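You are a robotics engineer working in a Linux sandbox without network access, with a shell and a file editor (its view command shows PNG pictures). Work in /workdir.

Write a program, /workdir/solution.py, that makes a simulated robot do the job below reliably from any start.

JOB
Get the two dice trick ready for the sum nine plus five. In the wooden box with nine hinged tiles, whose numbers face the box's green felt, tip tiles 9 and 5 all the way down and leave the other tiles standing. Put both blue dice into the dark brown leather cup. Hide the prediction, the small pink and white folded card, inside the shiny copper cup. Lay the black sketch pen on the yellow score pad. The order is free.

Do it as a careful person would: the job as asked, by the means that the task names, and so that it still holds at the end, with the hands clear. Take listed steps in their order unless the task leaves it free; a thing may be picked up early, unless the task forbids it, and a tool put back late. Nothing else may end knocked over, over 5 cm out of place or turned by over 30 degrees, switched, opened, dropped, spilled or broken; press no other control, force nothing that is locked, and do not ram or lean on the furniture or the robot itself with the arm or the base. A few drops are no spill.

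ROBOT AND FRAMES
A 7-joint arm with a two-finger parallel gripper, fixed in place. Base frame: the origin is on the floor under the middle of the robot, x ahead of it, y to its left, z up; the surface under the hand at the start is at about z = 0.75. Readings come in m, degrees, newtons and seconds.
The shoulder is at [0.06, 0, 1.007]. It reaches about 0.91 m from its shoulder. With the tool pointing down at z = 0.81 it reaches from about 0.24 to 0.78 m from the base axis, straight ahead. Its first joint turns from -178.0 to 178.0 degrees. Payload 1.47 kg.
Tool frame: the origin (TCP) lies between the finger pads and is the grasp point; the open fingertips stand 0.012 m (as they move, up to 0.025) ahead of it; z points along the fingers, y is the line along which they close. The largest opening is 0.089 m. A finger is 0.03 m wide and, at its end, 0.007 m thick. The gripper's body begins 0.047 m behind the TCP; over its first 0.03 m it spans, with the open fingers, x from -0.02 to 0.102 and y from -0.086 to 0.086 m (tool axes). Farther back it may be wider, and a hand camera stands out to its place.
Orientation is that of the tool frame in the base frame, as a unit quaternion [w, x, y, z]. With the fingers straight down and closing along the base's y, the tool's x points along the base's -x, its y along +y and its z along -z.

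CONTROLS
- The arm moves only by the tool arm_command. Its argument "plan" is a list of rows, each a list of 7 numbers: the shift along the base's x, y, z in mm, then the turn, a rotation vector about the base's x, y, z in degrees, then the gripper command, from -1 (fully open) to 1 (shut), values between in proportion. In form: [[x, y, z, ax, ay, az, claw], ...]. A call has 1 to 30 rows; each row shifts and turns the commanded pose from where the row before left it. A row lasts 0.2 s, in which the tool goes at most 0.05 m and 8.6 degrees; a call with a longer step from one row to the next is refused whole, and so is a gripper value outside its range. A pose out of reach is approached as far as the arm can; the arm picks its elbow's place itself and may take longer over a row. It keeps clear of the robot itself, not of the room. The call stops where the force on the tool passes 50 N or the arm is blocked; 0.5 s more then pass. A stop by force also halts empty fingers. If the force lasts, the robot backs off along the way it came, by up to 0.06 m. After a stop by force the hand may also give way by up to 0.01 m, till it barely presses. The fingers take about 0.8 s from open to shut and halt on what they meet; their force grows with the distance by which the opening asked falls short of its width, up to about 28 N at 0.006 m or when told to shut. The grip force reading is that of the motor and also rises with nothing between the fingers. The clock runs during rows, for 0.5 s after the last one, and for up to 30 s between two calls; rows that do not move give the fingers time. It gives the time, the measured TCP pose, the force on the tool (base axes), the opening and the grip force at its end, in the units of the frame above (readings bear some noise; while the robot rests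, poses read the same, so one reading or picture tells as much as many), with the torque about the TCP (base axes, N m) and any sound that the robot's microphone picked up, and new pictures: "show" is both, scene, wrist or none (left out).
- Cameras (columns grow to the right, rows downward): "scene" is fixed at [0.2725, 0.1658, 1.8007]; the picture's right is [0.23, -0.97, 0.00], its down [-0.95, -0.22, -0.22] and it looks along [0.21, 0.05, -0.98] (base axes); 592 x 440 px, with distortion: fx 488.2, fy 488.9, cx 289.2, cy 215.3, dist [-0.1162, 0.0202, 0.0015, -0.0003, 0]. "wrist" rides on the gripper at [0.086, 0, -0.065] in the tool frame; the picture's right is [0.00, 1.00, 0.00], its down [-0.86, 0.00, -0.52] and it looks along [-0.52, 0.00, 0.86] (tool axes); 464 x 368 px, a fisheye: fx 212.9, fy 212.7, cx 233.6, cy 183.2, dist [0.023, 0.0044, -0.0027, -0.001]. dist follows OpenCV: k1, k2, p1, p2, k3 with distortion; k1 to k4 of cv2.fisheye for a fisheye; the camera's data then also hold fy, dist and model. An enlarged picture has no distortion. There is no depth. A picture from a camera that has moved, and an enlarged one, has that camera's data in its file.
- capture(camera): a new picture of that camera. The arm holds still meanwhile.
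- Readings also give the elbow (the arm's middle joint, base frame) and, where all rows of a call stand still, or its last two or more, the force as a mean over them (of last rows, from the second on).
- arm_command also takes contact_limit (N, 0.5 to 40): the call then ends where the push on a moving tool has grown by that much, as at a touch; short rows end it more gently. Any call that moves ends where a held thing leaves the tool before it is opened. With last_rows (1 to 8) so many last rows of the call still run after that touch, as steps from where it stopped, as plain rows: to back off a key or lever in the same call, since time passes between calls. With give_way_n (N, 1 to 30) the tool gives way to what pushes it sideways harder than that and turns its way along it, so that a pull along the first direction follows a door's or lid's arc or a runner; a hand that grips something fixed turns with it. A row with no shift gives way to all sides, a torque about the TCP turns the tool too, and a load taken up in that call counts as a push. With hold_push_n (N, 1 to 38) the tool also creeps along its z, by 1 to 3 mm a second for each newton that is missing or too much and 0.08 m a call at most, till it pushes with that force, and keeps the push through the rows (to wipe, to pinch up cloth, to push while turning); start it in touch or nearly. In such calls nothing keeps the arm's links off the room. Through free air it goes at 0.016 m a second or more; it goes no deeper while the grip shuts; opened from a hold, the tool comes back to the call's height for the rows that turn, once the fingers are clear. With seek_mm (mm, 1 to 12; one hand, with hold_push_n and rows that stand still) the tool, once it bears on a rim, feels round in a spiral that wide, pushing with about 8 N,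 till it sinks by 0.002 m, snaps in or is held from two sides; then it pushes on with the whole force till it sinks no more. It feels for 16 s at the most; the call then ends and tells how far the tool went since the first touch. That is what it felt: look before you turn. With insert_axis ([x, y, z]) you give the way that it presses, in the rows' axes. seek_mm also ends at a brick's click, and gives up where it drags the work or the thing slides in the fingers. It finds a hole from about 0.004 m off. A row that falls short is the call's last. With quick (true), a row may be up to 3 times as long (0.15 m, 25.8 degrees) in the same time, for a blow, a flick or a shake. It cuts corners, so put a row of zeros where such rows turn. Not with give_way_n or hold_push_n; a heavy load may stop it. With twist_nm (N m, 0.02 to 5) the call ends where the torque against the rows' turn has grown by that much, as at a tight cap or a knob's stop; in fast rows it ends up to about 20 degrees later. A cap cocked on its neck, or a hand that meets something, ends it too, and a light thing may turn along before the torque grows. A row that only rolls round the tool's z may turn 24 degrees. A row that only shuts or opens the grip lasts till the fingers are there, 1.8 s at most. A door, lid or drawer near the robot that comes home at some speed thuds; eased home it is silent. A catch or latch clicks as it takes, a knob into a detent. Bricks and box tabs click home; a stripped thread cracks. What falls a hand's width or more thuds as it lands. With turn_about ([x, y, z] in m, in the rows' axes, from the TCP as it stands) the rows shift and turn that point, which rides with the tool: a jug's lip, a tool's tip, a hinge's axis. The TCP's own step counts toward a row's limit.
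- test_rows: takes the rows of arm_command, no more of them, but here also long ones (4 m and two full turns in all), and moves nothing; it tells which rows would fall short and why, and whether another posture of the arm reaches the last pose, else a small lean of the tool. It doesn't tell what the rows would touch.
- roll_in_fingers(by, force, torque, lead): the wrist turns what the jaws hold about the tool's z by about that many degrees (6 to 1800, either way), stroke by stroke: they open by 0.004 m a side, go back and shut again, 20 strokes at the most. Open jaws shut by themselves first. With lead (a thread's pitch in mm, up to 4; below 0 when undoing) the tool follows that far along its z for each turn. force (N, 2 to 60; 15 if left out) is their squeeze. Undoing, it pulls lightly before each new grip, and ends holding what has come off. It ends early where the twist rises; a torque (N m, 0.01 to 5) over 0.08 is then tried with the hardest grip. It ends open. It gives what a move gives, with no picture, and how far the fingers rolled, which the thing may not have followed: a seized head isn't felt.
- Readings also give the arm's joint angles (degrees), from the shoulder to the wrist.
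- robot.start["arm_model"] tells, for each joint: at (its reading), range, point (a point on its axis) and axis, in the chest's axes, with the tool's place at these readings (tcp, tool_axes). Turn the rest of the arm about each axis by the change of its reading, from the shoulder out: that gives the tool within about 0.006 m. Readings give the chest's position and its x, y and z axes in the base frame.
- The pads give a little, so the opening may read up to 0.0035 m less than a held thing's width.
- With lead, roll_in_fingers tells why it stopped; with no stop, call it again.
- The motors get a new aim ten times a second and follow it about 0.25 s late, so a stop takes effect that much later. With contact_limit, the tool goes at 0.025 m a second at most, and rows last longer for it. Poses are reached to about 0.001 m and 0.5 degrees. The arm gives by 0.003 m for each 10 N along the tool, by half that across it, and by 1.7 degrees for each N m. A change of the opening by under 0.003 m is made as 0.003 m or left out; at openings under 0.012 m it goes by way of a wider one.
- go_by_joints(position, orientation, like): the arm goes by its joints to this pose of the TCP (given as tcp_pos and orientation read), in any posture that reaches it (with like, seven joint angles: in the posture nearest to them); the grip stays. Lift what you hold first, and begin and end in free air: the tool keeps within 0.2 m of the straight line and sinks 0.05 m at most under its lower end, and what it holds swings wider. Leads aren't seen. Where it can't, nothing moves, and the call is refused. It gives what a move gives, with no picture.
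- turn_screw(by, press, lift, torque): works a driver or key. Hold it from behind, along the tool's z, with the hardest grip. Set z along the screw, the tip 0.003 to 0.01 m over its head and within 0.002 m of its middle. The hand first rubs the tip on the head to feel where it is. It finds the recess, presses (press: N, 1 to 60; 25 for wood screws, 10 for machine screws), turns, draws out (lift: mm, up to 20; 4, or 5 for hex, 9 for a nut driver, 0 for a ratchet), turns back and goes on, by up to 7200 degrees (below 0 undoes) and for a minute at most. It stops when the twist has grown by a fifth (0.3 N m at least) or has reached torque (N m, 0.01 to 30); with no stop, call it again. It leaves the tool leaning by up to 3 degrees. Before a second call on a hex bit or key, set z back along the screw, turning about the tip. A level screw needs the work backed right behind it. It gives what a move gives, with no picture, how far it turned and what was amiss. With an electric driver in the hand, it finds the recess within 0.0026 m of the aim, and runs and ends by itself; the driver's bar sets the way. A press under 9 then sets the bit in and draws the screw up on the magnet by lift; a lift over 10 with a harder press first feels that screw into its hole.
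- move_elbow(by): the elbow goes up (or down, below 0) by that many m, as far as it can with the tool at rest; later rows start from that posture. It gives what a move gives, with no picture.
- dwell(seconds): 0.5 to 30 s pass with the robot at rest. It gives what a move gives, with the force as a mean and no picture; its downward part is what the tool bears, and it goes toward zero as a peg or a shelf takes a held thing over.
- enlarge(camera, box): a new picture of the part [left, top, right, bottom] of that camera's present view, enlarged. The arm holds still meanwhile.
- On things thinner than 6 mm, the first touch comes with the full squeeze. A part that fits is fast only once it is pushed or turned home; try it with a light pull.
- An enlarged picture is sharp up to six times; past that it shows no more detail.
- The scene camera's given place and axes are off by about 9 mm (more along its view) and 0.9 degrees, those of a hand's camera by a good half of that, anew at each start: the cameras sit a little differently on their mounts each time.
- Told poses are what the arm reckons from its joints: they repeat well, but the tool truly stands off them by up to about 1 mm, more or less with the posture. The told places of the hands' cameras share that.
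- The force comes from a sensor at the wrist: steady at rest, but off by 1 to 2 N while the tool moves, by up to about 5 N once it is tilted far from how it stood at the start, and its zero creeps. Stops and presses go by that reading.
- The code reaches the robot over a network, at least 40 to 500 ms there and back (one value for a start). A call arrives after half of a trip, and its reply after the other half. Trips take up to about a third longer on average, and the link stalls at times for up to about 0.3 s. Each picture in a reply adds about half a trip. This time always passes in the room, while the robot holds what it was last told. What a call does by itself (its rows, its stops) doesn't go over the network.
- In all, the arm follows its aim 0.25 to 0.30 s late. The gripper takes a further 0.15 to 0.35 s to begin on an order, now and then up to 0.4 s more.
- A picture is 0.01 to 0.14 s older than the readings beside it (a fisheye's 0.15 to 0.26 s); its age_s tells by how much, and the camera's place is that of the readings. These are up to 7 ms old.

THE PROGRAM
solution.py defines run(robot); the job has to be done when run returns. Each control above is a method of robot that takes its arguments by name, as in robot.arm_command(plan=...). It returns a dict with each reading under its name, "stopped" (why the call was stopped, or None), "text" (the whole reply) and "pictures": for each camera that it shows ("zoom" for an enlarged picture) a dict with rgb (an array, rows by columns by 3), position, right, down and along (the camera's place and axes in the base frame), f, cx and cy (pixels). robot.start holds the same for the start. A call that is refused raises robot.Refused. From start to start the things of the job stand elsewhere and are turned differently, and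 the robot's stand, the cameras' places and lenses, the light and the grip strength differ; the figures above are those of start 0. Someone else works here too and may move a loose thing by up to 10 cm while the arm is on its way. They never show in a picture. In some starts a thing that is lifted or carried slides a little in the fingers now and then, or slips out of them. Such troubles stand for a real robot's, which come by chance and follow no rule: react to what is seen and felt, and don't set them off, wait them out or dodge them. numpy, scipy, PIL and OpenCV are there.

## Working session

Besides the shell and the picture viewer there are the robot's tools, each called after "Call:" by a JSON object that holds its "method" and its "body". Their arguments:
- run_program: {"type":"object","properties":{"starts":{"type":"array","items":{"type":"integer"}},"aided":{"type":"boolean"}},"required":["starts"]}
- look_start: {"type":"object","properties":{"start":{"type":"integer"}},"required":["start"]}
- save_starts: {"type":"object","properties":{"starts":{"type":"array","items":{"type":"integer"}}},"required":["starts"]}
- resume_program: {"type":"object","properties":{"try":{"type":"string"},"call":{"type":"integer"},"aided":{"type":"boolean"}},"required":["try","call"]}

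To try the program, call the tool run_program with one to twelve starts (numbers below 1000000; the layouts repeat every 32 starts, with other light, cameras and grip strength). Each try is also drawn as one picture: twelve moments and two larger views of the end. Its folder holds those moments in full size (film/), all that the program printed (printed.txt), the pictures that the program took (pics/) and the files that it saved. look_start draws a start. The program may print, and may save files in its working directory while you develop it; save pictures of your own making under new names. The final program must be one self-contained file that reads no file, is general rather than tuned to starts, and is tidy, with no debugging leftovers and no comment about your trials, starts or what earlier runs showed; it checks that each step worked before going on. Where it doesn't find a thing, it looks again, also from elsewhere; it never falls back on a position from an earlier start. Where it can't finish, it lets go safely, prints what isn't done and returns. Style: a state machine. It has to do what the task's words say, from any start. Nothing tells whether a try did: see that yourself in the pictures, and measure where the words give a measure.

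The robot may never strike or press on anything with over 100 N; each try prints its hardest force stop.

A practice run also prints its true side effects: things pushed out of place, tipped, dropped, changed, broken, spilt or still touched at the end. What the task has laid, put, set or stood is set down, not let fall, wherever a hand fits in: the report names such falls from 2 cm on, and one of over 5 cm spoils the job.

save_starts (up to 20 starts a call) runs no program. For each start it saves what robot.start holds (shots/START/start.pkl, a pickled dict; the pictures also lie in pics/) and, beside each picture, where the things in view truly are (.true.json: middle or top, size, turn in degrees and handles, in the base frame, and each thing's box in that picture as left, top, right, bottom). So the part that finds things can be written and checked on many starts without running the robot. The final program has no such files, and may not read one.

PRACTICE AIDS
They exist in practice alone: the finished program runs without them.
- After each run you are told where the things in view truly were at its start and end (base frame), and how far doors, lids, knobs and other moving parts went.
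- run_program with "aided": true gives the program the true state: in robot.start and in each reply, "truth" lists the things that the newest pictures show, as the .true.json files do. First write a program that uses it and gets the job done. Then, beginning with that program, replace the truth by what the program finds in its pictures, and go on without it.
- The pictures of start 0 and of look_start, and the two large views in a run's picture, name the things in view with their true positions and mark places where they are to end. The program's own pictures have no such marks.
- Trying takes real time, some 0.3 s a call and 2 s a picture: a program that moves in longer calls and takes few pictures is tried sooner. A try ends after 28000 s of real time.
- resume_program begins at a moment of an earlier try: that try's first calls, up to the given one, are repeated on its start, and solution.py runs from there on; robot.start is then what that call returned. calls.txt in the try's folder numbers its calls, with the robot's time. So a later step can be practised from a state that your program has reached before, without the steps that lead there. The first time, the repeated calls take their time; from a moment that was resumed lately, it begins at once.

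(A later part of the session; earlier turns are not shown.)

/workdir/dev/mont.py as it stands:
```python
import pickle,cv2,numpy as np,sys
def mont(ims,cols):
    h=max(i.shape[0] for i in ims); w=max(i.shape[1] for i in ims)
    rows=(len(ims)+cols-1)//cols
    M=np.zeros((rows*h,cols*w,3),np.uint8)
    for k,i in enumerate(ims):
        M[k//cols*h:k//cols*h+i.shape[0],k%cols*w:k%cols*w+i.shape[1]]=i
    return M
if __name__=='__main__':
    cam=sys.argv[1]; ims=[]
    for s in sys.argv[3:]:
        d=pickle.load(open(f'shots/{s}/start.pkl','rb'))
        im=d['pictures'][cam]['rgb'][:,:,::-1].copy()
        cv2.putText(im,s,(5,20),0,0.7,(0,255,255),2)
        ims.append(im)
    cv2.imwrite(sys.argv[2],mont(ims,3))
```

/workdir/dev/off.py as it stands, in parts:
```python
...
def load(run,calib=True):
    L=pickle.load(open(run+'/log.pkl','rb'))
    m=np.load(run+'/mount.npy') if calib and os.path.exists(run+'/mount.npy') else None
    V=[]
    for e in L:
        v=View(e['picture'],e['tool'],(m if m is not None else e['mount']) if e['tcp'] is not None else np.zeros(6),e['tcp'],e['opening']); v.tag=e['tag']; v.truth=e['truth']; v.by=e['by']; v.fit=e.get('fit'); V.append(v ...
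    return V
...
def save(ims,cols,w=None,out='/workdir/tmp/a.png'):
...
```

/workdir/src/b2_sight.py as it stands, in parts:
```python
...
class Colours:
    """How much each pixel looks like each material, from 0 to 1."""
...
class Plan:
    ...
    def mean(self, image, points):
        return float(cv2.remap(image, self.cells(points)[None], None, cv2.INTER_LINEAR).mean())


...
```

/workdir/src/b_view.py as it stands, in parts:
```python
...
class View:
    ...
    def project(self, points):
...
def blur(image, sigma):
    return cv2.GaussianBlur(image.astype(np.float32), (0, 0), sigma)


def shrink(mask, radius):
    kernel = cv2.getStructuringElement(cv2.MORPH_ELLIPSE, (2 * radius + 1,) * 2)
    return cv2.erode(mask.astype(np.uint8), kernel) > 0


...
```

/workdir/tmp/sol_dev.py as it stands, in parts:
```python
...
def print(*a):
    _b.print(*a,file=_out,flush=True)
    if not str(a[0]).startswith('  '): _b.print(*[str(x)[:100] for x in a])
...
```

Call:
{"method": "run_program", "body": {"starts": [203,204,213,217,219,221]}}

```text
start 203: the program ran to its end; ended at 244 s after 177 calls; force stops 0; side effects: none; picture: runs/022_start203/film.png
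truly, at the start (base frame, m): number nine tile middle [0.385, 0.482, 0.789], turned to -0.0 degrees (shut 0.0, open 118.0); number five tile middle [0.469, 0.398, 0.789], turned to -0.0 degrees (shut 0.0, open 118.0); blue die middle [0.281, 0.279, 0.759], turned -46.0 degrees; dice cup middle [0.256, 0.455, 0.794], turned 66.0 degrees; blue die middle [0.419, 0.084, 0.759], turned 15.0 degrees; folded card middle [0.342, 0.353, 0.75], turned -45.0 degrees; conjuring cup middle [0.295, 0.729, 0.79], turned 99.0 degrees; black sketch pen middle [0.198, 0.36, 0.755], turned -40.0 degrees; score pad middle [0.618, 0.193, 0.754], turned -131.0 degrees; pen cap middle [0.155, 0.397, 0.755], turned -40.0 degrees; number eight tile middle [0.406, 0.461, 0.789], turned to -0.0 degrees (shut 0.0, open 118.0); folded card leaf middle [0.336, 0.348, 0.764], turned to 0.3 degrees (shut -50.0, open 120.0); number seven tile middle [0.427, 0.44, 0.789], turned to -0.0 degrees (shut 0.0, open 118.0); number six tile middle [0.448, 0.419, 0.789], turned to -0.0 degrees (shut 0.0, open 118.0)
truly, at the end (base frame, m): number nine tile middle [0.405, 0.501, 0.766], turned to 118.0 degrees (shut 0.0, open 118.0); number five tile middle [0.488, 0.418, 0.766], turned to 118.0 degrees (shut 0.0, open 118.0); blue die middle [0.247, 0.436, 0.764], turned -23.0 degrees; dice cup middle [0.256, 0.455, 0.794], turned 66.0 degrees; blue die middle [0.255, 0.454, 0.764], turned 68.0 degrees; folded card middle [0.296, 0.736, 0.776], turned 5.0 degrees; conjuring cup middle [0.295, 0.729, 0.79], turned 99.0 degrees; black sketch pen middle [0.614, 0.195, 0.763], turned 159.0 degrees; score pad middle [0.618, 0.193, 0.754], turned -131.0 degrees; number eight tile middle [0.406, 0.461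, 0.789], turned to -0.0 degrees (shut 0.0, open 118.0); number seven tile middle [0.427, 0.44, 0.789], turned to -0.0 degrees (shut 0.0, open 118.0); number six tile middle [0.448, 0.419, 0.789], turned to -0.0 degrees (shut 0.0, open 118.0); number four tile middle [0.489, 0.377, 0.789], turned to -0.0 degrees (shut 0.0, open 118.0); number three tile middle [0.51, 0.356, 0.789], turned to -0.0 degrees (shut 0.0, open 118.0); number tile box middle [0.516, 0.446, 0.768], turned 135.0 degrees; number two tile middle [0.531, 0.336, 0.789], turned to -0.0 degrees (shut 0.0, open 118.0)
truly, parts that move: number nine tile turns from 0 (shut) to 118 (open) degrees: -0 at the start, -0 to 118 on the way, 118 at the end; number five tile turns from 0 (shut) to 118 (open) degrees: -0 at the start, -0 to 118 on the way, 118 at the end; number eight tile turns from 0 (shut) to 118 (open) degrees: -0 at the start, -0 to -0 on the way, -0 at the end; folded card leaf turns from -50 (shut) to 120 (open) degrees: 0.3 at the start, -11.4 to 3.8 on the way, -3.1 at the end; number seven tile turns from 0 (shut) to 118 (open) degrees: -0 at the start, -0 to -0 on the way, -0 at the end; number six tile turns from 0 (shut) to 118 (open) degrees: -0 at the start, -0 to -0 on the way, -0 at the end; number four tile turns from 0 (shut) to 118 (open) degrees: -0 at the start, -0 to -0 on the way, -0 at the end; number three tile turns from 0 (shut) to 118 (open) degrees: -0 at the start, -0 to -0 on the way, -0 at the end
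The trick is ready.
end t 243.8

start 204: the program ran to its end; ended at 302 s after 200 calls; force stops 0; side effects: none; picture: runs/022_start204/film.png
truly, at the start (base frame, m): number nine tile middle [0.385, 0.482, 0.789], turned to -0.0 degrees (shut 0.0, open 118.0); number five tile middle [0.469, 0.398, 0.789], turned to -0.0 degrees (shut 0.0, open 118.0); blue die middle [0.432, 0.179, 0.759], turned 3.0 degrees; dice cup middle [0.29, 0.445, 0.794], turned -135.0 degrees; blue die middle [0.32, 0.296, 0.759], turned 101.0 degrees; folded card middle [0.488, 0.249, 0.75], turned 64.0 degrees; conjuring cup middle [0.51, 0.709, 0.79], turned -36.0 degrees; black sketch pen middle [0.198, 0.36, 0.755], turned -40.0 degrees; score pad middle [0.67, 0.096, 0.754], turned 7.0 degrees; folded card leaf middle [0.495, 0.246, 0.764], turned to 0.3 degrees (shut -50.0, open 120.0); number three tile middle [0.51, 0.356, 0.789], turned to -0.0 degrees (shut 0.0, open 118.0); number four tile middle [0.489, 0.377, 0.789], turned to -0.0 degrees (shut 0.0, open 118.0); number two tile middle [0.531, 0.336, 0.789], turned to -0.0 degrees (shut 0.0, open 118.0); number one tile middle [0.552, 0.315, 0.789], turned to -0.0 degrees (shut 0.0, open 118.0); number six tile middle [0.448, 0.419, 0.789], turned to -0.0 degrees (shut 0.0, open 118.0); number seven tile middle [0.427, 0.44, 0.789], turned to -0.0 degrees (shut 0.0, open 118.0)
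truly, at the end (base frame, m): number nine tile middle [0.405, 0.501, 0.766], turned to 118.0 degrees (shut 0.0, open 118.0); number five tile middle [0.488, 0.418, 0.766], turned to 118.0 degrees (shut 0.0, open 118.0); blue die middle [0.292, 0.441, 0.764], turned 63.0 degrees; dice cup middle [0.29, 0.445, 0.794], turned -135.0 degrees; blue die middle [0.281, 0.425, 0.764], turned 154.0 degrees; folded card middle [0.514, 0.719, 0.774], turned 77.0 degrees; conjuring cup middle [0.51, 0.709, 0.79], turned -36.0 degrees; black sketch pen middle [0.671, 0.093, 0.763], turned -102.0 degrees; score pad middle [0.67, 0.096, 0.754], turned 7.0 degrees; number eight tile middle [0.406, 0.461, 0.789], turned to -0.0 degrees (shut 0.0, open 118.0); number seven tile middle [0.427, 0.44, 0.789], turned to -0.0 degrees (shut 0.0, open 118.0); number six tile middle [0.448, 0.419, 0.789], turned to -0.0 degrees (shut 0.0, open 118.0); number four tile middle [0.489, 0.377, 0.789], turned to -0.0 degrees (shut 0.0, open 118.0); number three tile middle [0.51, 0.356, 0.789], turned to -0.0 degrees (shut 0.0, open 118.0); number tile box middle [0.516, 0.446, 0.768], turned 135.0 degrees; number two tile middle [0.531, 0.336, 0.789], turned to -0.0 degrees (shut 0.0, open 118.0)
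truly, parts that move: number nine tile turns from 0 (shut) to 118 (open) degrees: -0 at the start, -0 to 118 on the way, 118 at the end; number five tile turns from 0 (shut) to 118 (open) degrees: -0 at the start, -0 to 118 on the way, 118 at the end; folded card leaf turns from -50 (shut) to 120 (open) degrees: 0.3 at the start, -2.1 to 2.2 on the way, -2.1 at the end; number three tile turns from 0 (shut) to 118 (open) degrees: -0 at the start, -0 to -0 on the way, -0 at the end; number four tile turns from 0 (shut) to 118 (open) degrees: -0 at the start, -0 to -0 on the way, -0 at the end; number two tile turns from 0 (shut) to 118 (open) degrees: -0 at the start, -0 to -0 on the way, -0 at the end; number one tile turns from 0 (shut) to 118 (open) degrees: -0 at the start, -0 to -0 on the way, -0 at the end; number six tile turns from 0 (shut) to 118 (open) degrees: -0 at the start, -0 to -0 on the way, -0 at the end
deliver: stopped in row 2: the held thing left the tool; the commanded pose is now the measured one
The trick is ready.
end t 301.9

start 213: the program ran to its end; ended at 303 s after 204 calls; force stops 0; side effects: none; picture: runs/022_start213/film.png
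truly, at the start (base frame, m): number nine tile middle [0.597, 0.27, 0.789], turned to -0.0 degrees (shut 0.0, open 118.0); number five tile middle [0.681, 0.186, 0.789], turned to -0.0 degrees (shut 0.0, open 118.0); blue die middle [0.605, 0.111, 0.759], turned -29.0 degrees; dice cup middle [0.455, 0.297, 0.794], turned 133.0 degrees; blue die middle [0.701, 0.061, 0.759], turned -89.0 degrees; folded card middle [0.6, -0.073, 0.75], turned 122.0 degrees; conjuring cup middle [0.543, 0.649, 0.79], turned 9.0 degrees; black sketch pen middle [0.411, 0.148, 0.755], turned -40.0 degrees; score pad middle [0.8, -0.104, 0.754], turned -141.0 degrees; pen cap middle [0.367, 0.185, 0.755], turned -40.0 degrees; number eight tile middle [0.618, 0.249, 0.789], turned to -0.0 degrees (shut 0.0, open 118.0)
truly, at the end (base frame, m): number nine tile middle [0.617, 0.289, 0.766], turned to 118.0 degrees (shut 0.0, open 118.0); number five tile middle [0.701, 0.206, 0.766], turned to 118.0 degrees (shut 0.0, open 118.0); blue die middle [0.438, 0.285, 0.764], turned 18.0 degrees; dice cup middle [0.455, 0.297, 0.794], turned 133.0 degrees; folded card middle [0.546, 0.645, 0.785], turned -136.0 degrees; conjuring cup middle [0.543, 0.649, 0.79], turned 9.0 degrees; black sketch pen middle [0.804, -0.107, 0.763], turned -71.0 degrees; score pad middle [0.8, -0.104, 0.754], turned -141.0 degrees; folded card leaf middle [0.537, 0.655, 0.789], turned to -8.6 degrees (shut -50.0, open 120.0); number eight tile middle [0.618, 0.249, 0.789], turned to -0.0 degrees (shut 0.0, open 118.0); white die middle [0.24, 0.658, 0.758], turned 5.0 degrees; number seven tile middle [0.639, 0.228, 0.789], turned to -0.0 degrees (shut 0.0, open 118.0); white die middle [0.222, 0.718, 0.758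], turned -65.0 degrees; white die middle [0.177, 0.672, 0.758], turned -33.0 degrees
truly, parts that move: number nine tile turns from 0 (shut) to 118 (open) degrees: -0 at the start, -0 to 118 on the way, 118 at the end; number five tile turns from 0 (shut) to 118 (open) degrees: -0 at the start, -0 to 118 on the way, 118 at the end; number eight tile turns from 0 (shut) to 118 (open) degrees: -0 at the start, -0 to -0 on the way, -0 at the end; dice drawer slides from 0 (shut) to 300 (open) mm: 0 at the start, 0 to 0 on the way, 0 at the end; number seven tile turns from 0 (shut) to 118 (open) degrees: -0 at the start, -0 to -0 on the way, -0 at the end; number six tile turns from 0 (shut) to 118 (open) degrees: -0 at the start, -0 to -0 on the way, -0 at the end; number four tile turns from 0 (shut) to 118 (open) degrees: -0 at the start, -0 to -0 on the way, -0 at the end; number three tile turns from 0 (shut) to 118 (open) degrees: -0 at the start, -0 to -0 on the way, -0 at the end
pick: the fingers missed the card
The trick is ready.
end t 302.8

start 217: the program ran to its end; ended at 239 s after 178 calls; force stops 0; side effects: none; picture: runs/022_start217/film.png
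truly, at the start (base frame, m): number nine tile middle [0.491, 0.446, 0.789], turned to -0.0 degrees (shut 0.0, open 118.0); number five tile middle [0.575, 0.363, 0.789], turned to -0.0 degrees (shut 0.0, open 118.0); blue die middle [0.548, 0.257, 0.759], turned -39.0 degrees; dice cup middle [0.162, 0.557, 0.794], turned 33.0 degrees; blue die middle [0.343, 0.419, 0.759], turned 130.0 degrees; folded card middle [0.494, 0.317, 0.75], turned -145.0 degrees; conjuring cup middle [0.428, 0.794, 0.79], turned -155.0 degrees; black sketch pen middle [0.304, 0.325, 0.755], turned -40.0 degrees; score pad middle [0.74, -0.087, 0.754], turned 122.0 degrees; folded card leaf middle [0.49, 0.323, 0.764], turned to 0.3 degrees (shut -50.0, open 120.0); number four tile middle [0.595, 0.342, 0.789], turned to -0.0 degrees (shut 0.0, open 118.0); number six tile middle [0.554, 0.384, 0.789], turned to -0.0 degrees (shut 0.0, open 118.0); number three tile middle [0.616, 0.321, 0.789], turned to -0.0 degrees (shut 0.0, open 118.0); number seven tile middle [0.533, 0.405, 0.789], turned to -0.0 degrees (shut 0.0, open 118.0); number two tile middle [0.637, 0.3, 0.789], turned to -0.0 degrees (shut 0.0, open 118.0); number eight tile middle [0.512, 0.425, 0.789], turned to -0.0 degrees (shut 0.0, open 118.0)
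truly, at the end (base frame, m): number nine tile middle [0.511, 0.466, 0.766], turned to 118.0 degrees (shut 0.0, open 118.0); number five tile middle [0.594, 0.383, 0.766], turned to 118.0 degrees (shut 0.0, open 118.0); dice cup middle [0.162, 0.557, 0.794], turned 33.0 degrees; folded card middle [0.432, 0.791, 0.786], turned -117.0 degrees; conjuring cup middle [0.428, 0.794, 0.79], turned -155.0 degrees; black sketch pen middle [0.736, -0.085, 0.763], turned -168.0 degrees; score pad middle [0.74, -0.087, 0.754], turned 122.0 degrees; number eight tile middle [0.512, 0.425, 0.789], turned to -0.0 degrees (shut 0.0, open 118.0); number seven tile middle [0.533, 0.405, 0.789], turned to -0.0 degrees (shut 0.0, open 118.0); number six tile middle [0.554, 0.384, 0.789], turned to -0.0 degrees (shut 0.0, open 118.0); number four tile middle [0.595, 0.342, 0.789], turned to -0.0 degrees (shut 0.0, open 118.0); number tile box middle [0.622, 0.41, 0.768], turned 135.0 degrees; number three tile middle [0.616, 0.321, 0.789], turned to -0.0 degrees (shut 0.0, open 118.0); number two tile middle [0.637, 0.3, 0.789], turned to -0.0 degrees (shut 0.0, open 118.0); number one tile middle [0.658, 0.279, 0.789], turned to -0.0 degrees (shut 0.0, open 118.0); folded card leaf middle [0.42, 0.797, 0.791], turned to -6.5 degrees (shut -50.0, open 120.0)
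truly, parts that move: number nine tile turns from 0 (shut) to 118 (open) degrees: -0 at the start, -0 to 118 on the way, 118 at the end; number five tile turns from 0 (shut) to 118 (open) degrees: -0 at the start, -0 to 118 on the way, 118 at the end; folded card leaf turns from -50 (shut) to 120 (open) degrees: 0.3 at the start, -6.5 to 0.3 on the way, -6.5 at the end; number four tile turns from 0 (shut) to 118 (open) degrees: -0 at the start, -0 to -0 on the way, -0 at the end; number six tile turns from 0 (shut) to 118 (open) degrees: -0 at the start, -0 to -0 on the way, -0 at the end; number three tile turns from 0 (shut) to 118 (open) degrees: -0 at the start, -0 to -0 on the way, -0 at the end; number seven tile turns from 0 (shut) to 118 (open) degrees: -0 at the start, -0 to -0 on the way, -0 at the end; number two tile turns from 0 (shut) to 118 (open) degrees: -0 at the start, -0 to -0 on the way, -0 at the end
The trick is ready.
end t 239.0

start 219: the program ran to its end; ended at 500 s after 316 calls; force stops 0; side effects: none; picture: runs/022_start219/film.png
truly, at the start (base frame, m): number nine tile middle [0.491, 0.446, 0.789], turned to -0.0 degrees (shut 0.0, open 118.0); number five tile middle [0.575, 0.363, 0.789], turned to -0.0 degrees (shut 0.0, open 118.0); blue die middle [0.258, 0.295, 0.759], turned 93.0 degrees; dice cup middle [0.4, 0.4, 0.794], turned 120.0 degrees; blue die middle [0.379, 0.206, 0.759], turned -91.0 degrees; folded card middle [0.596, 0.017, 0.75], turned -97.0 degrees; conjuring cup middle [0.465, 0.685, 0.79], turned 4.0 degrees; black sketch pen middle [0.305, 0.324, 0.755], turned -40.0 degrees; score pad middle [0.843, 0.052, 0.754], turned -79.0 degrees; folded card leaf middle [0.588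, 0.018, 0.764], turned to 0.3 degrees (shut -50.0, open 120.0)
truly, at the end (base frame, m): number nine tile middle [0.511, 0.466, 0.766], turned to 118.0 degrees (shut 0.0, open 118.0); number five tile middle [0.595, 0.382, 0.766], turned to 118.0 degrees (shut 0.0, open 118.0); blue die middle [0.258, 0.295, 0.759], turned 93.0 degrees; dice cup middle [0.4, 0.4, 0.794], turned 120.0 degrees; blue die middle [0.379, 0.206, 0.759], turned -91.0 degrees; folded card middle [0.464, 0.682, 0.791], turned -103.0 degrees; conjuring cup middle [0.465, 0.685, 0.79], turned 4.0 degrees; black sketch pen middle [0.844, 0.063, 0.763], turned 1.0 degrees; score pad middle [0.843, 0.052, 0.754], turned -79.0 degrees; number eight tile middle [0.512, 0.425, 0.789], turned to -0.0 degrees (shut 0.0, open 118.0); number seven tile middle [0.533, 0.404, 0.789], turned to -0.0 degrees (shut 0.0, open 118.0); number six tile middle [0.554, 0.383, 0.789], turned to -0.0 degrees (shut 0.0, open 118.0); folded card leaf middle [0.459, 0.69, 0.803], turned to -2.8 degrees (shut -50.0, open 120.0); number four tile middle [0.596, 0.342, 0.789], turned to -0.0 degrees (shut 0.0, open 118.0); number tile box middle [0.622, 0.41, 0.768], turned 135.0 degrees; number three tile middle [0.616, 0.321, 0.789], turned to -0.0 degrees (shut 0.0, open 118.0)
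truly, parts that move: number nine tile turns from 0 (shut) to 118 (open) degrees: -0 at the start, -0 to 118 on the way, 118 at the end; number five tile turns from 0 (shut) to 118 (open) degrees: -0 at the start, -0 to 118 on the way, 118 at the end; folded card leaf turns from -50 (shut) to 120 (open) degrees: 0.3 at the start, -7 to 2.5 on the way, -2.8 at the end; number eight tile turns from 0 (shut) to 118 (open) degrees: -0 at the start, -0 to -0 on the way, -0 at the end; number seven tile turns from 0 (shut) to 118 (open) degrees: -0 at the start, -0 to -0 on the way, -0 at the end; number six tile turns from 0 (shut) to 118 (open) degrees: -0 at the start, -0 to -0 on the way, -0 at the end; number four tile turns from 0 (shut) to 118 (open) degrees: -0 at the start, -0 to -0 on the way, -0 at the end; number three tile turns from 0 (shut) to 118 (open) degrees: -0 at the start, -0 to -0 on the way, -0 at the end
pick: the die is nowhere to be seen
pick: the die is nowhere to be seen
pick: the pen is nowhere to be seen
pick: the pen is nowhere to be seen
Not done: both blue dice in the leather cup; the pen on the score pad
end t 500.0

start 221: the program ran to its end; ended at 408 s after 242 calls; force stops 0; side effects: none; picture: runs/022_start221/film.png
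truly, at the start (base frame, m): number nine tile middle [0.527, 0.34, 0.789], turned to -0.0 degrees (shut 0.0, open 118.0); number five tile middle [0.61, 0.257, 0.789], turned to -0.0 degrees (shut 0.0, open 118.0); blue die middle [0.543, 0.197, 0.759], turned 43.0 degrees; dice cup middle [0.423, 0.421, 0.794], turned 122.0 degrees; blue die middle [0.576, 0.032, 0.759], turned -2.0 degrees; folded card middle [0.496, 0.081, 0.75], turned -35.0 degrees; conjuring cup middle [0.446, 0.691, 0.79], turned 135.0 degrees; black sketch pen middle [0.34, 0.219, 0.755], turned -40.0 degrees; score pad middle [0.849, -0.094, 0.754], turned 121.0 degrees; folded card leaf middle [0.492, 0.075, 0.764], turned to 0.3 degrees (shut -50.0, open 120.0); number two tile middle [0.673, 0.194, 0.789], turned to -0.0 degrees (shut 0.0, open 118.0); number three tile middle [0.652, 0.215, 0.789], turned to -0.0 degrees (shut 0.0, open 118.0); number one tile middle [0.693, 0.173, 0.789], turned to -0.0 degrees (shut 0.0, open 118.0); number four tile middle [0.631, 0.236, 0.789], turned to -0.0 degrees (shut 0.0, open 118.0); number six tile middle [0.589, 0.278, 0.789], turned to -0.0 degrees (shut 0.0, open 118.0)
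truly, at the end (base frame, m): number nine tile middle [0.546, 0.36, 0.766], turned to 118.0 degrees (shut 0.0, open 118.0); number five tile middle [0.63, 0.277, 0.766], turned to 118.0 degrees (shut 0.0, open 118.0); blue die middle [0.418, 0.428, 0.764], turned -10.0 degrees; dice cup middle [0.423, 0.421, 0.794], turned 122.0 degrees; blue die middle [0.407, 0.408, 0.764], turned 36.0 degrees; folded card middle [0.452, 0.693, 0.776], turned -80.0 degrees; conjuring cup middle [0.446, 0.691, 0.79], turned 135.0 degrees; black sketch pen middle [0.853, -0.092, 0.763], turned 52.0 degrees; score pad middle [0.849, -0.094, 0.754], turned 121.0 degrees; number eight tile middle [0.547, 0.319, 0.789], turned to -0.0 degrees (shut 0.0, open 118.0); number seven tile middle [0.568, 0.298, 0.789], turned to -0.0 degrees (shut 0.0, open 118.0); folded card leaf middle [0.455, 0.678, 0.776], turned to -1.6 degrees (shut -50.0, open 120.0); number six tile middle [0.589, 0.278, 0.789], turned to -0.0 degrees (shut 0.0, open 118.0); number tile box middle [0.657, 0.304, 0.768], turned 135.0 degrees; number four tile middle [0.631, 0.236, 0.789], turned to -0.0 degrees (shut 0.0, open 118.0); number three tile middle [0.652, 0.215, 0.789], turned to -0.0 degrees (shut 0.0, open 118.0)
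truly, parts that move: number nine tile turns from 0 (shut) to 118 (open) degrees: -0 at the start, -0 to 118 on the way, 118 at the end; number five tile turns from 0 (shut) to 118 (open) degrees: -0 at the start, -0 to 118 on the way, 118 at the end; folded card leaf turns from -50 (shut) to 120 (open) degrees: 0.3 at the start, -1.6 to 7.1 on the way, -1.6 at the end; number two tile turns from 0 (shut) to 118 (open) degrees: -0 at the start, -0 to -0 on the way, -0 at the end; number three tile turns from 0 (shut) to 118 (open) degrees: -0 at the start, -0 to -0 on the way, -0 at the end; number one tile turns from 0 (shut) to 118 (open) degrees: -0 at the start, -0 to -0 on the way, -0 at the end; number four tile turns from 0 (shut) to 118 (open) degrees: -0 at the start, -0 to -0 on the way, -0 at the end; number six tile turns from 0 (shut) to 118 (open) degrees: -0 at the start, -0 to -0 on the way, -0 at the end
pick: the fingers missed the card
The trick is ready.
end t 408.0
```

```bash
cd /workdir; cut -c1-130 runs/022_start219/dev.txt | head -70; cd dev; cat sheet.py; python3 sheet.py 022_start219 "[0,1,2,3,4,5,6,7]" 4 400
```

```text
  mount [  2.5   3.2   0.2  -7.  -12.    2.1] {'box': 1, 'pad': 1, 'leather cup': 1, 'copper cup': 1, 'die': 2, 'card': 2, 'pen': 
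  #8 t32 examine leather cup 0.76 (0.4018,0.3984,0.750,0d) d0.7
  #10 t35 examine die -8.57 (0.2639,0.2927,0.750,134d) d6.0
  #12 t38 examine die -3.85 (0.3814,0.2048,0.750,106d) d2.6
  #33 t103 examine die -2.16 (0.2595,0.2944,0.750,-177d) d0.8
  #35 t106 examine die -2.18 (0.3799,0.2053,0.750,96d) d2.1
pick: the die is nowhere to be seen
  #37 t111 examine leather cup 0.79 (0.4017,0.3993,0.750,0d) d0.7
  #58 t175 examine die -2.53 (0.2595,0.2944,0.750,-178d) d0.6
  #60 t178 examine die -2.48 (0.3795,0.2058,0.750,90d) d0.5
pick: the die is nowhere to be seen
  #62 t185 examine copper cup 0.88 (0.4670,0.6833,0.750,0d) d1.1
  #66 t197 examine card 0.92 (0.5930,0.0157,0.750,-98d) d4.7
  aim pick cost 4 (extra 0) [0.5901 0.0183 0.7866] roll -81 lean 0 open 0.042 cpu 0.0
  #68 t208 confirm card 0.90 (0.5940,0.0156,0.750,-98d) d1.0
  shut 0.0112 [0.1, 0.3, 2.3]
  aim deliver cost 23 (extra 0) [0.4554 0.6794 0.8624] roll 1 lean 20 open 0.02 cpu 0.1
  #70 t225 confirm copper cup 0.68 (0.4670,0.6833,0.750,0d) d0.0
  #72 t230 confirm copper cup 0.54 (0.4675,0.6838,0.750,0d) d0.7
  #74 t233 confirm copper cup 0.53 (0.4675,0.6843,0.750,0d) d1.1
  #76 t241 examine copper cup 0.81 (0.4655,0.6853,0.750,0d) d3.4
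  inside unred 1190 mm2
  #78 t248 examine pad 0.90 (0.8434,0.0517,0.750,11d) d0.4
  #80 t253 examine pen 0.70 (0.3040,0.3282,0.750,141d) d1.2
  aim pick cost 44 (extra 0) [0.3056 0.3269 0.7796] roll 92 lean 20 open 0.026 cpu 0.3
  #82 t263 confirm pen 0.74 (0.3001,0.3282,0.750,140d) d3.9
  shut 0.0079 [0.6, 0.1, 0.4]
  aim deliver cost 9 (extra 0) [0.8432 0.0635 0.7876] roll 3 lean 20 open 0.018 cpu 0.0
  #83 t280 confirm pad 0.89 (0.8434,0.0511,0.750,11d) d0.5
  [stop] 288.7 stopped in row 11: the force on the tool changed by as much as was asked; the commanded pose now lies on the r [0.8
  #84 t289 confirm pad 0.85 (0.8444,0.0511,0.750,12d) d1.2
  #86 t296 examine pad 0.87 (0.8433,0.0517,0.750,11d) d1.9
  #88 t299 examine pen 0.00 (0.8427,0.0632,0.758,0d) d0.0
  #109 t367 examine pen 0.00 (0.5392,0.4093,0.757,125d) d0.0
  #111 t369 examine pen 0.00 (0.5557,0.3960,0.757,-35d) d0.0
  #113 t373 examine pen 0.00 (0.2415,0.2486,0.750,70d) d0.0
pick: the pen is nowhere to be seen
  #115 t381 examine pad 0.87 (0.8433,0.0517,0.750,11d) d1.9
  #136 t449 examine pen 0.00 (0.5387,0.4095,0.757,126d) d0.0
  #138 t451 examine pen 0.00 (0.5553,0.3961,0.757,-36d) d0.0
  #140 t455 examine pen 0.00 (0.2419,0.2485,0.750,71d) d0.0
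pick: the pen is nowhere to be seen
  #141 t461 examine box 0.80 (0.6225,0.4109,0.750,45d) d1.1
  tiles set()
  aim tip cost 1 (extra 0) [0.4982 0.3864 0.828 ] roll -4 lean 16 open 0.089 cpu 0.0
  #142 t464 confirm box 0.83 (0.6243,0.4117,0.750,45d) d2.0
  #143 t469 confirm box 0.78 (0.6230,0.4107,0.750,46d) d0.6
  #144 t477 examine box 0.73 (0.6213,0.4110,0.750,46d) d1.6
  tiles {9}
  aim tip cost 1 (extra 0) [0.5141 0.3692 0.828 ] roll -6 lean 16 open 0.089 cpu 0.0
  #145 t480 confirm box 0.74 (0.6248,0.4109,0.750,45d) d3.5
  #146 t485 confirm box 0.73 (0.6229,0.4103,0.750,45d) d1.8
  #147 t493 examine box 0.69 (0.6202,0.4114,0.750,45d) d2.7
  tiles {9, 5}
  #149 t497 examine copper cup 0.80 (0.4655,0.6856,0.750,0d) d3.4
  inside unred 1198 mm2
Not done: both blue dice in the leather cup; the pen on the score pad
end t 500.0
import sys,pickle,cv2,numpy as np
sys.path.insert(0,'dev')
from mont import mont
def sheet(run,idx=None,cols=6,w=330,out='tmp/a.png'):
    L=pickle.load(open(run+'/log.pkl','rb')); ims=[]
    for i,e in enumerate(L):
        if idx is not None and i not in idx: continue
        im=e['picture']['rgb'][:,:,::-1]; im=cv2.resize(im,None,fx=w/im.shape[1],fy=w/im.shape[1],interpolation=cv2.INTER_AREA)
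        cv2.putText(im,f"{i} {e['tag']}",(3,12),0,0.45,(0,255,255),1); ims.append(im)
    cv2.imwrite(out,mont(ims,cols)); print(len(L))
if __name__=='__main__':
    a=sys.argv
    sheet(a[1],eval(a[2]) if len(a)>2 else None,int(a[3]) if len(a)>3 else 6,int(a[4]) if len(a)>4 else 330)Traceback (most recent call last):
  File "/workdir/dev/sheet.py", line 13, in <module>
    sheet(a[1],eval(a[2]) if len(a)>2 else None,int(a[3]) if len(a)>3 else 6,int(a[4]) if len(a)>4 else 330)
    ~~~~~^^^^^^^^^^^^^^^^^^^^^^^^^^^^^^^^^^^^^^^^^^^^^^^^^^^^^^^^^^^^^^^^^^^^^^^^^^^^^^^^^^^^^^^^^^^^^^^^^^^
  File "/workdir/dev/sheet.py", line 5, in sheet
    L=pickle.load(open(run+'/log.pkl','rb')); ims=[]
                  ~~~~^^^^^^^^^^^^^^^^^^^^^
FileNotFoundError: [Errno 2] No such file or directory: '022_start219/log.pkl'
```

View /workdir/tmp/a.png

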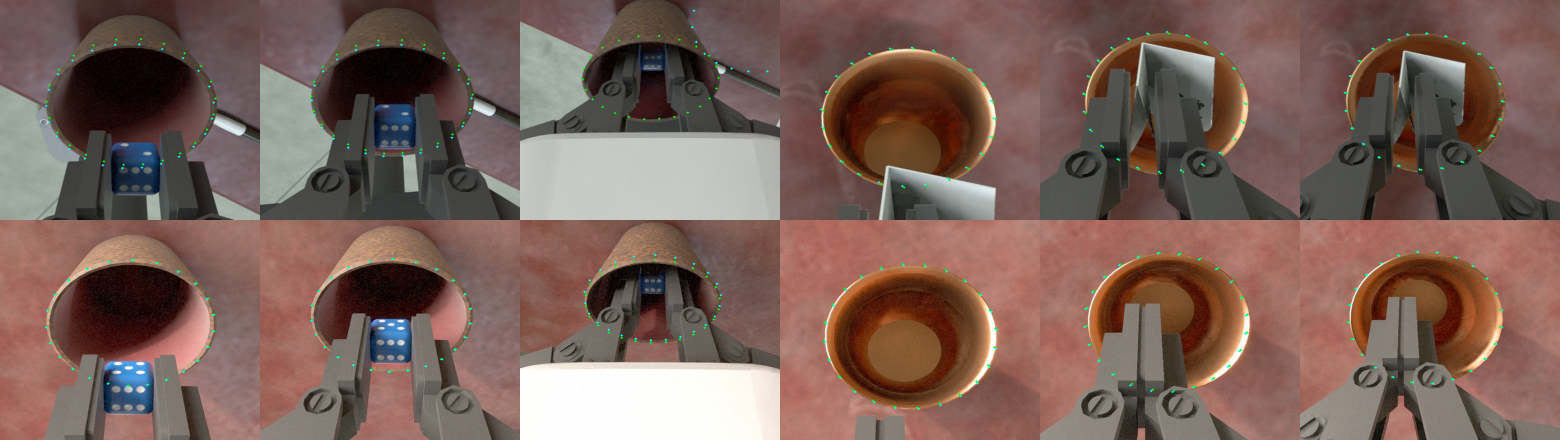

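```bash
cd /workdir; python3 dev/sheet.py runs/022_start219 "[1,9,10,11,12,86,87,88]" 4 380; cd dev; cat > t1.py <<'EOF'
from off import *
V=load('/workdir/runs/022_start219')
for i in (10,12):
    v=V[i]; p=v.project(v.fit[5]+[0,0,0.018]).astype(int); print(np.median(v.rgb[p[1]-20:p[1]+20,p[0]-20:p[0]+20].reshape(-1,3),axis=0), np.median(v.rgb.reshape(-1,3),axis=0))
EOF
python3 t1.py
```

```text
150
[135. 255. 255.] [233. 146. 138.]
[142. 255. 255.] [217. 143. 135.]
```

View /workdir/tmp/a.png

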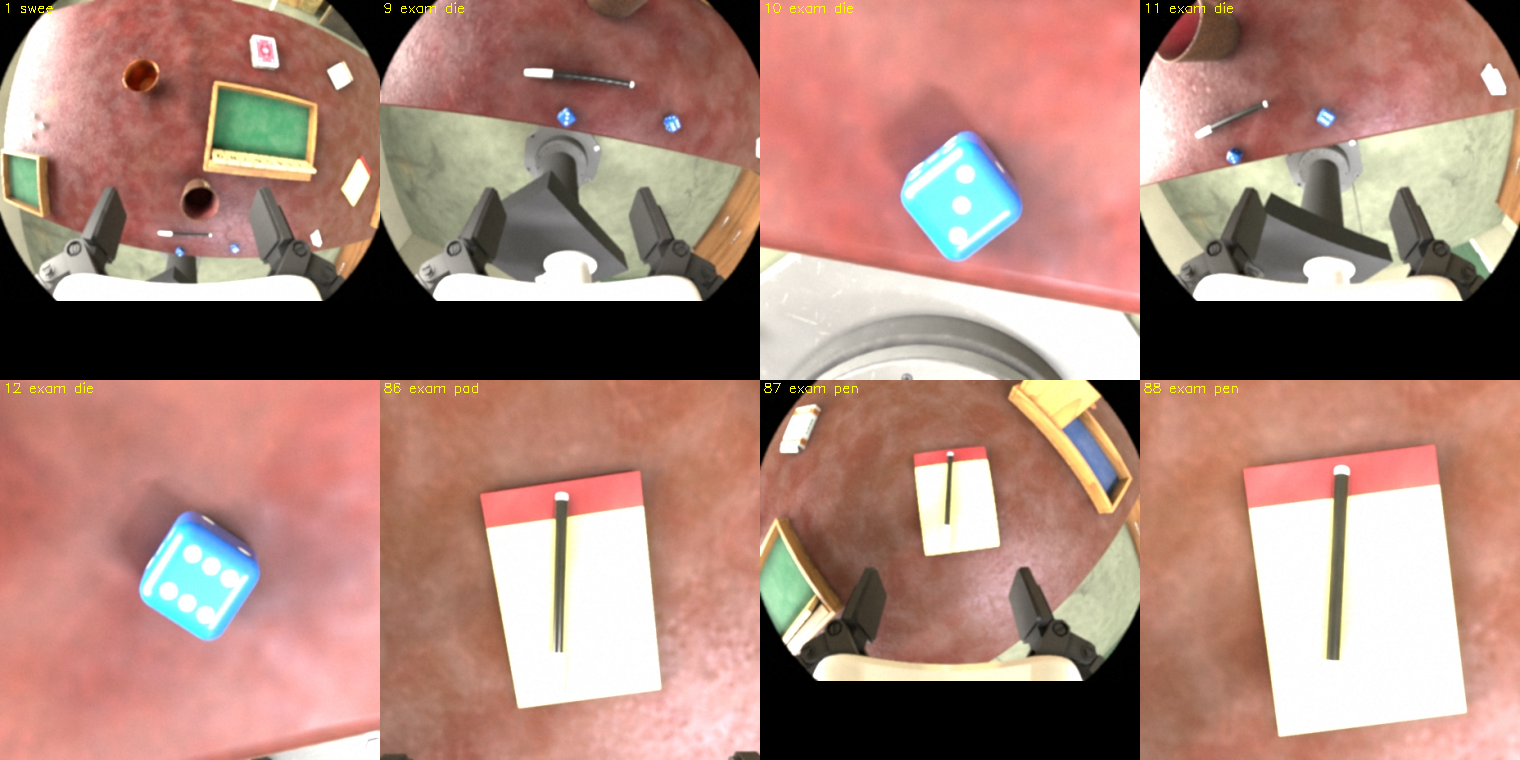

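Call:
{"method": "save_starts", "body": {"starts": [219,1000,1001,1002,1003,1004,1005,1006,1007,1008,1009,1010,1011,1012,1013,1014,1015,1016,1017,1018]}}

```text
shots/219: start.pkl, pics/000_scene.true.json, pics/000_wrist.true.json
shots/1000: start.pkl, pics/000_scene.true.json, pics/000_wrist.true.json
shots/1001: start.pkl, pics/000_scene.true.json, pics/000_wrist.true.json
shots/1002: start.pkl, pics/000_scene.true.json, pics/000_wrist.true.json
shots/1003: start.pkl, pics/000_scene.true.json, pics/000_wrist.true.json
shots/1004: start.pkl, pics/000_scene.true.json, pics/000_wrist.true.json
shots/1005: start.pkl, pics/000_scene.true.json, pics/000_wrist.true.json
shots/1006: start.pkl, pics/000_scene.true.json, pics/000_wrist.true.json
shots/1007: start.pkl, pics/000_scene.true.json, pics/000_wrist.true.json
shots/1008: start.pkl, pics/000_scene.true.json, pics/000_wrist.true.json
shots/1009: start.pkl, pics/000_scene.true.json, pics/000_wrist.true.json
shots/1010: start.pkl, pics/000_scene.true.json, pics/000_wrist.true.json
shots/1011: start.pkl, pics/000_scene.true.json, pics/000_wrist.true.json
shots/1012: start.pkl, pics/000_scene.true.json, pics/000_wrist.true.json
shots/1013: start.pkl, pics/000_scene.true.json, pics/000_wrist.true.json
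shots/1014: start.pkl, pics/000_scene.true.json, pics/000_wrist.true.json
shots/1015: start.pkl, pics/000_scene.true.json, pics/000_wrist.true.json
shots/1016: start.pkl, pics/000_scene.true.json, pics/000_wrist.true.json
shots/1017: start.pkl, pics/000_scene.true.json, pics/000_wrist.true.json
shots/1018: start.pkl, pics/000_scene.true.json, pics/000_wrist.true.json
```

Call:
{"method": "save_starts", "body": {"starts": [1019,1020,1021,1022,1023,1024,1025,1026,1027,1028,1029,1030,1031,1032,1033,1034,1035,1036,1037,1038]}}

```text
shots/1019: start.pkl, pics/000_scene.true.json, pics/000_wrist.true.json
shots/1020: start.pkl, pics/000_scene.true.json, pics/000_wrist.true.json
shots/1021: start.pkl, pics/000_scene.true.json, pics/000_wrist.true.json
shots/1022: start.pkl, pics/000_scene.true.json, pics/000_wrist.true.json
shots/1023: start.pkl, pics/000_scene.true.json, pics/000_wrist.true.json
shots/1024: start.pkl, pics/000_scene.true.json, pics/000_wrist.true.json
shots/1025: start.pkl, pics/000_scene.true.json, pics/000_wrist.true.json
shots/1026: start.pkl, pics/000_scene.true.json, pics/000_wrist.true.json
shots/1027: start.pkl, pics/000_scene.true.json, pics/000_wrist.true.json
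shots/1028: start.pkl, pics/000_scene.true.json, pics/000_wrist.true.json
shots/1029: start.pkl, pics/000_scene.true.json, pics/000_wrist.true.json
shots/1030: start.pkl, pics/000_scene.true.json, pics/000_wrist.true.json
shots/1031: start.pkl, pics/000_scene.true.json, pics/000_wrist.true.json
shots/1032: start.pkl, pics/000_scene.true.json, pics/000_wrist.true.json
shots/1033: start.pkl, pics/000_scene.true.json, pics/000_wrist.true.json
shots/1034: start.pkl, pics/000_scene.true.json, pics/000_wrist.true.json
shots/1035: start.pkl, pics/000_scene.true.json, pics/000_wrist.true.json
shots/1036: start.pkl, pics/000_scene.true.json, pics/000_wrist.true.json
shots/1037: start.pkl, pics/000_scene.true.json, pics/000_wrist.true.json
shots/1038: start.pkl, pics/000_scene.true.json, pics/000_wrist.true.json
```

Call:
{"method": "save_starts", "body": {"starts": [1039,1040,1041,1042,1043,1044,1045,1046,1047,1048,1049,1050,1051,1052,1053,1054,1055,1056,1057,1058]}}

```text
shots/1039: start.pkl, pics/000_scene.true.json, pics/000_wrist.true.json
shots/1040: start.pkl, pics/000_scene.true.json, pics/000_wrist.true.json
shots/1041: start.pkl, pics/000_scene.true.json, pics/000_wrist.true.json
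shots/1042: start.pkl, pics/000_scene.true.json, pics/000_wrist.true.json
shots/1043: start.pkl, pics/000_scene.true.json, pics/000_wrist.true.json
shots/1044: start.pkl, pics/000_scene.true.json, pics/000_wrist.true.json
shots/1045: start.pkl, pics/000_scene.true.json, pics/000_wrist.true.json
shots/1046: start.pkl, pics/000_scene.true.json, pics/000_wrist.true.json
shots/1047: start.pkl, pics/000_scene.true.json, pics/000_wrist.true.json
shots/1048: start.pkl, pics/000_scene.true.json, pics/000_wrist.true.json
shots/1049: start.pkl, pics/000_scene.true.json, pics/000_wrist.true.json
shots/1050: start.pkl, pics/000_scene.true.json, pics/000_wrist.true.json
shots/1051: start.pkl, pics/000_scene.true.json, pics/000_wrist.true.json
shots/1052: start.pkl, pics/000_scene.true.json, pics/000_wrist.true.json
shots/1053: start.pkl, pics/000_scene.true.json, pics/000_wrist.true.json
shots/1054: start.pkl, pics/000_scene.true.json, pics/000_wrist.true.json
shots/1055: start.pkl, pics/000_scene.true.json, pics/000_wrist.true.json
shots/1056: start.pkl, pics/000_scene.true.json, pics/000_wrist.true.json
shots/1057: start.pkl, pics/000_scene.true.json, pics/000_wrist.true.json
shots/1058: start.pkl, pics/000_scene.true.json, pics/000_wrist.true.json
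```

Call:
{"method": "save_starts", "body": {"starts": [1059,1060,1061,1062,1063,1064,1065,1066,1067,1068,1069,1070,1071,1072,1073,1074,1075,1076,1077,1078]}}

```text
shots/1059: start.pkl, pics/000_scene.true.json, pics/000_wrist.true.json
shots/1060: start.pkl, pics/000_scene.true.json, pics/000_wrist.true.json
shots/1061: start.pkl, pics/000_scene.true.json, pics/000_wrist.true.json
shots/1062: start.pkl, pics/000_scene.true.json, pics/000_wrist.true.json
shots/1063: start.pkl, pics/000_scene.true.json, pics/000_wrist.true.json
shots/1064: start.pkl, pics/000_scene.true.json, pics/000_wrist.true.json
shots/1065: start.pkl, pics/000_scene.true.json, pics/000_wrist.true.json
shots/1066: start.pkl, pics/000_scene.true.json, pics/000_wrist.true.json
shots/1067: start.pkl, pics/000_scene.true.json, pics/000_wrist.true.json
shots/1068: start.pkl, pics/000_scene.true.json, pics/000_wrist.true.json
shots/1069: start.pkl, pics/000_scene.true.json, pics/000_wrist.true.json
shots/1070: start.pkl, pics/000_scene.true.json, pics/000_wrist.true.json
shots/1071: start.pkl, pics/000_scene.true.json, pics/000_wrist.true.json
shots/1072: start.pkl, pics/000_scene.true.json, pics/000_wrist.true.json
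shots/1073: start.pkl, pics/000_scene.true.json, pics/000_wrist.true.json
shots/1074: start.pkl, pics/000_scene.true.json, pics/000_wrist.true.json
shots/1075: start.pkl, pics/000_scene.true.json, pics/000_wrist.true.json
shots/1076: start.pkl, pics/000_scene.true.json, pics/000_wrist.true.json
shots/1077: start.pkl, pics/000_scene.true.json, pics/000_wrist.true.json
shots/1078: start.pkl, pics/000_scene.true.json, pics/000_wrist.true.json
```

Call:
{"method": "save_starts", "body": {"starts": [1079,1080,1081,1082,1083,1084,1085,1086,1087,1088,1089,1090,1091,1092,1093,1094,1095,1096,1097,1098]}}

```text
shots/1079: start.pkl, pics/000_scene.true.json, pics/000_wrist.true.json
shots/1080: start.pkl, pics/000_scene.true.json, pics/000_wrist.true.json
shots/1081: start.pkl, pics/000_scene.true.json, pics/000_wrist.true.json
shots/1082: start.pkl, pics/000_scene.true.json, pics/000_wrist.true.json
shots/1083: start.pkl, pics/000_scene.true.json, pics/000_wrist.true.json
shots/1084: start.pkl, pics/000_scene.true.json, pics/000_wrist.true.json
shots/1085: start.pkl, pics/000_scene.true.json, pics/000_wrist.true.json
shots/1086: start.pkl, pics/000_scene.true.json, pics/000_wrist.true.json
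shots/1087: start.pkl, pics/000_scene.true.json, pics/000_wrist.true.json
shots/1088: start.pkl, pics/000_scene.true.json, pics/000_wrist.true.json
shots/1089: start.pkl, pics/000_scene.true.json, pics/000_wrist.true.json
shots/1090: start.pkl, pics/000_scene.true.json, pics/000_wrist.true.json
shots/1091: start.pkl, pics/000_scene.true.json, pics/000_wrist.true.json
shots/1092: start.pkl, pics/000_scene.true.json, pics/000_wrist.true.json
shots/1093: start.pkl, pics/000_scene.true.json, pics/000_wrist.true.json
shots/1094: start.pkl, pics/000_scene.true.json, pics/000_wrist.true.json
shots/1095: start.pkl, pics/000_scene.true.json, pics/000_wrist.true.json
shots/1096: start.pkl, pics/000_scene.true.json, pics/000_wrist.true.json
shots/1097: start.pkl, pics/000_scene.true.json, pics/000_wrist.true.json
shots/1098: start.pkl, pics/000_scene.true.json, pics/000_wrist.true.json
```

Call:
{"method": "save_starts", "body": {"starts": [1099,1100,1101,1102,1103,1104,1105,1106,1107,1108,1109,1110,1111,1112,1113,1114,1115,1116,1117,1118]}}

```text
shots/1099: start.pkl, pics/000_scene.true.json, pics/000_wrist.true.json
shots/1100: start.pkl, pics/000_scene.true.json, pics/000_wrist.true.json
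shots/1101: start.pkl, pics/000_scene.true.json, pics/000_wrist.true.json
shots/1102: start.pkl, pics/000_scene.true.json, pics/000_wrist.true.json
shots/1103: start.pkl, pics/000_scene.true.json, pics/000_wrist.true.json
shots/1104: start.pkl, pics/000_scene.true.json, pics/000_wrist.true.json
shots/1105: start.pkl, pics/000_scene.true.json, pics/000_wrist.true.json
shots/1106: start.pkl, pics/000_scene.true.json, pics/000_wrist.true.json
shots/1107: start.pkl, pics/000_scene.true.json, pics/000_wrist.true.json
shots/1108: start.pkl, pics/000_scene.true.json, pics/000_wrist.true.json
shots/1109: start.pkl, pics/000_scene.true.json, pics/000_wrist.true.json
shots/1110: start.pkl, pics/000_scene.true.json, pics/000_wrist.true.json
shots/1111: start.pkl, pics/000_scene.true.json, pics/000_wrist.true.json
shots/1112: start.pkl, pics/000_scene.true.json, pics/000_wrist.true.json
shots/1113: start.pkl, pics/000_scene.true.json, pics/000_wrist.true.json
shots/1114: start.pkl, pics/000_scene.true.json, pics/000_wrist.true.json
shots/1115: start.pkl, pics/000_scene.true.json, pics/000_wrist.true.json
shots/1116: start.pkl, pics/000_scene.true.json, pics/000_wrist.true.json
shots/1117: start.pkl, pics/000_scene.true.json, pics/000_wrist.true.json
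shots/1118: start.pkl, pics/000_scene.true.json, pics/000_wrist.true.json
```

```bash
cd /workdir/dev; cat > expo.py <<'EOF'
from off import *
def stats(rgb):
    c=Colours(rgb); m=(c.table>0.8); m[int(.7*len(m)):]=False; m=shrink(m,3)
    if m.sum()<500: return [0]*7
    med=np.median(rgb[m],axis=0).astype(float); t=np.log(med+4)
    g=rgb[...,1].astype(np.float32); noise=np.median(np.abs(g-blur(g,1.5))[m])/med[1]
    lum=rgb.astype(np.float32).mean(2); gx=np.hypot(cv2.Sobel(blur(lum,.5),5,1,0),cv2.Sobel(blur(lum,.5),5,0,1)); gb=np.hypot(cv2.Sobel(blur(lum,2),5,1,0),cv2.Sobel(blur(lum,2),5,0,1))
    return [med[1],t[0]-t[1],t[2]-t[1],noise,np.percentile(gx,99.5)/np.percentile(gb,99.5),(rgb[:250].min(2)>250).mean(),np.log(np.percentile(g[m],97)/np.percentile(g[m],3))]
S={}
for d in glob.glob('/workdir/shots/*/start.pkl'):
    s=int(d.split('/')[-2]); S[s]=stats(pickle.load(open(d,'rb'))['pictures']['wrist']['rgb'])
R={}
for r in sorted(glob.glob('/workdir/runs/0[12]*_start*/log.pkl')):
    s=int(r.split('start')[1].split('/')[0]); L=pickle.load(open(r,'rb'))
    if len(L)>7: R[s]=stats(L[0]['picture']['rgb'])
for k,n in enumerate(['green','warm','cool','noise','sharp','clipped','range']):
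    for nm,D in (('shots',S),('run',R)):
        o=sorted(D,key=lambda s:D[s][k]); print(n,nm,[(s,round(float(D[s][k]),3)) for s in o[:4]],'med',round(float(D[o[len(o)//2]][k]),3),[(s,round(float(D[s][k]),3)) for s in o[-5:]])
print(np.round(S[219],3))
pickle.dump(S,open('/workdir/tmp/expo.pkl','wb'))
EOF
python3 expo.py
```

```text
green shots [(1004, 25.0), (1010, 26.0), (1038, 26.0), (1073, 27.0)] med 40.0 [(20, 59.0), (1027, 61.0), (1058, 74.0), (1096, 77.0), (219, 109.0)]
green run [(122, 23.0), (66, 24.0), (91, 24.0), (107, 24.0)] med 30.0 [(213, 41.0), (117, 43.0), (89, 44.0), (204, 44.0), (219, 76.0)]
warm shots [(14, 0.369), (22, 0.421), (1089, 0.421), (1006, 0.422)] med 0.507 [(1100, 0.641), (1059, 0.647), (1049, 0.656), (1073, 0.66), (19, 0.661)]
warm run [(130, 0.511), (72, 0.522), (204, 0.523), (69, 0.537)] med 0.591 [(125, 0.662), (126, 0.662), (113, 0.671), (145, 0.681), (103, 0.707)]
cool shots [(1059, -0.246), (1060, -0.213), (1040, -0.198), (1010, -0.182)] med -0.115 [(1096, -0.038), (1037, -0.037), (1004, -0.035), (27, -0.035), (1020, 0.0)]
cool run [(103, -0.21), (143, -0.208), (126, -0.201), (113, -0.196)] med -0.113 [(127, -0.065), (116, -0.061), (72, -0.059), (130, -0.057), (79, -0.034)]
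noise shots [(219, 0.013), (1058, 0.013), (1069, 0.014), (1067, 0.016)] med 0.026 [(1073, 0.047), (1068, 0.047), (1051, 0.048), (31, 0.049), (1038, 0.049)]
noise run [(219, 0.015), (120, 0.021), (204, 0.021), (89, 0.022)] med 0.033 [(91, 0.053), (127, 0.054), (136, 0.055), (107, 0.059), (114, 0.063)]
sharp shots [(1067, 1.607), (1114, 1.635), (1005, 1.646), (1118, 1.647)] med 1.964 [(1032, 2.309), (1100, 2.33), (11, 2.333), (1075, 2.334), (1059, 2.432)]
sharp run [(72, 1.499), (70, 1.54), (106, 1.54), (122, 1.577)] med 1.818 [(89, 2.162), (109, 2.209), (69, 2.223), (118, 2.272), (204, 2.275)]
clipped shots [(3, 0.0), (1095, 0.0), (1073, 0.0), (1040, 0.0)] med 0.0 [(1058, 0.012), (1016, 0.014), (1069, 0.016), (1116, 0.024), (1099, 0.029)]
clipped run [(70, 0.0), (66, 0.0), (69, 0.0), (72, 0.0)] med 0.0 [(118, 0.0), (213, 0.0), (204, 0.0), (117, 0.0), (219, 0.002)]
range shots [(1058, 0.604), (1036, 0.648), (20, 0.657), (14, 0.659)] med 0.916 [(1090, 1.64), (1081, 1.735), (1049, 1.872), (1116, 1.902), (1073, 2.037)]
range run [(109, 0.811), (213, 0.835), (204, 0.837), (219, 0.85)] med 1.211 [(116, 1.609), (126, 1.653), (122, 1.665), (217, 1.992), (115, 2.416)]
[ 1.090e+02  4.430e-01 -1.420e-01  1.300e-02  1.674e+00  6.000e-03
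  8.280e-01]
```

```bash
cd /workdir/dev; cat > t1.py <<'EOF'
from off import *
ims=[]
for s in (219,1058,1096,1099,1116,1004,1073,1038,1059,1020,14,1049):
    im=pickle.load(open(f'/workdir/shots/{s}/start.pkl','rb'))['pictures']['wrist']['rgb'].copy(); cv2.putText(im,str(s),(3,22),0,0.8,(255,255,0),2); ims.append(im)
save(ims,4,340)
EOF
python3 t1.py
```

```text
(no output)
```

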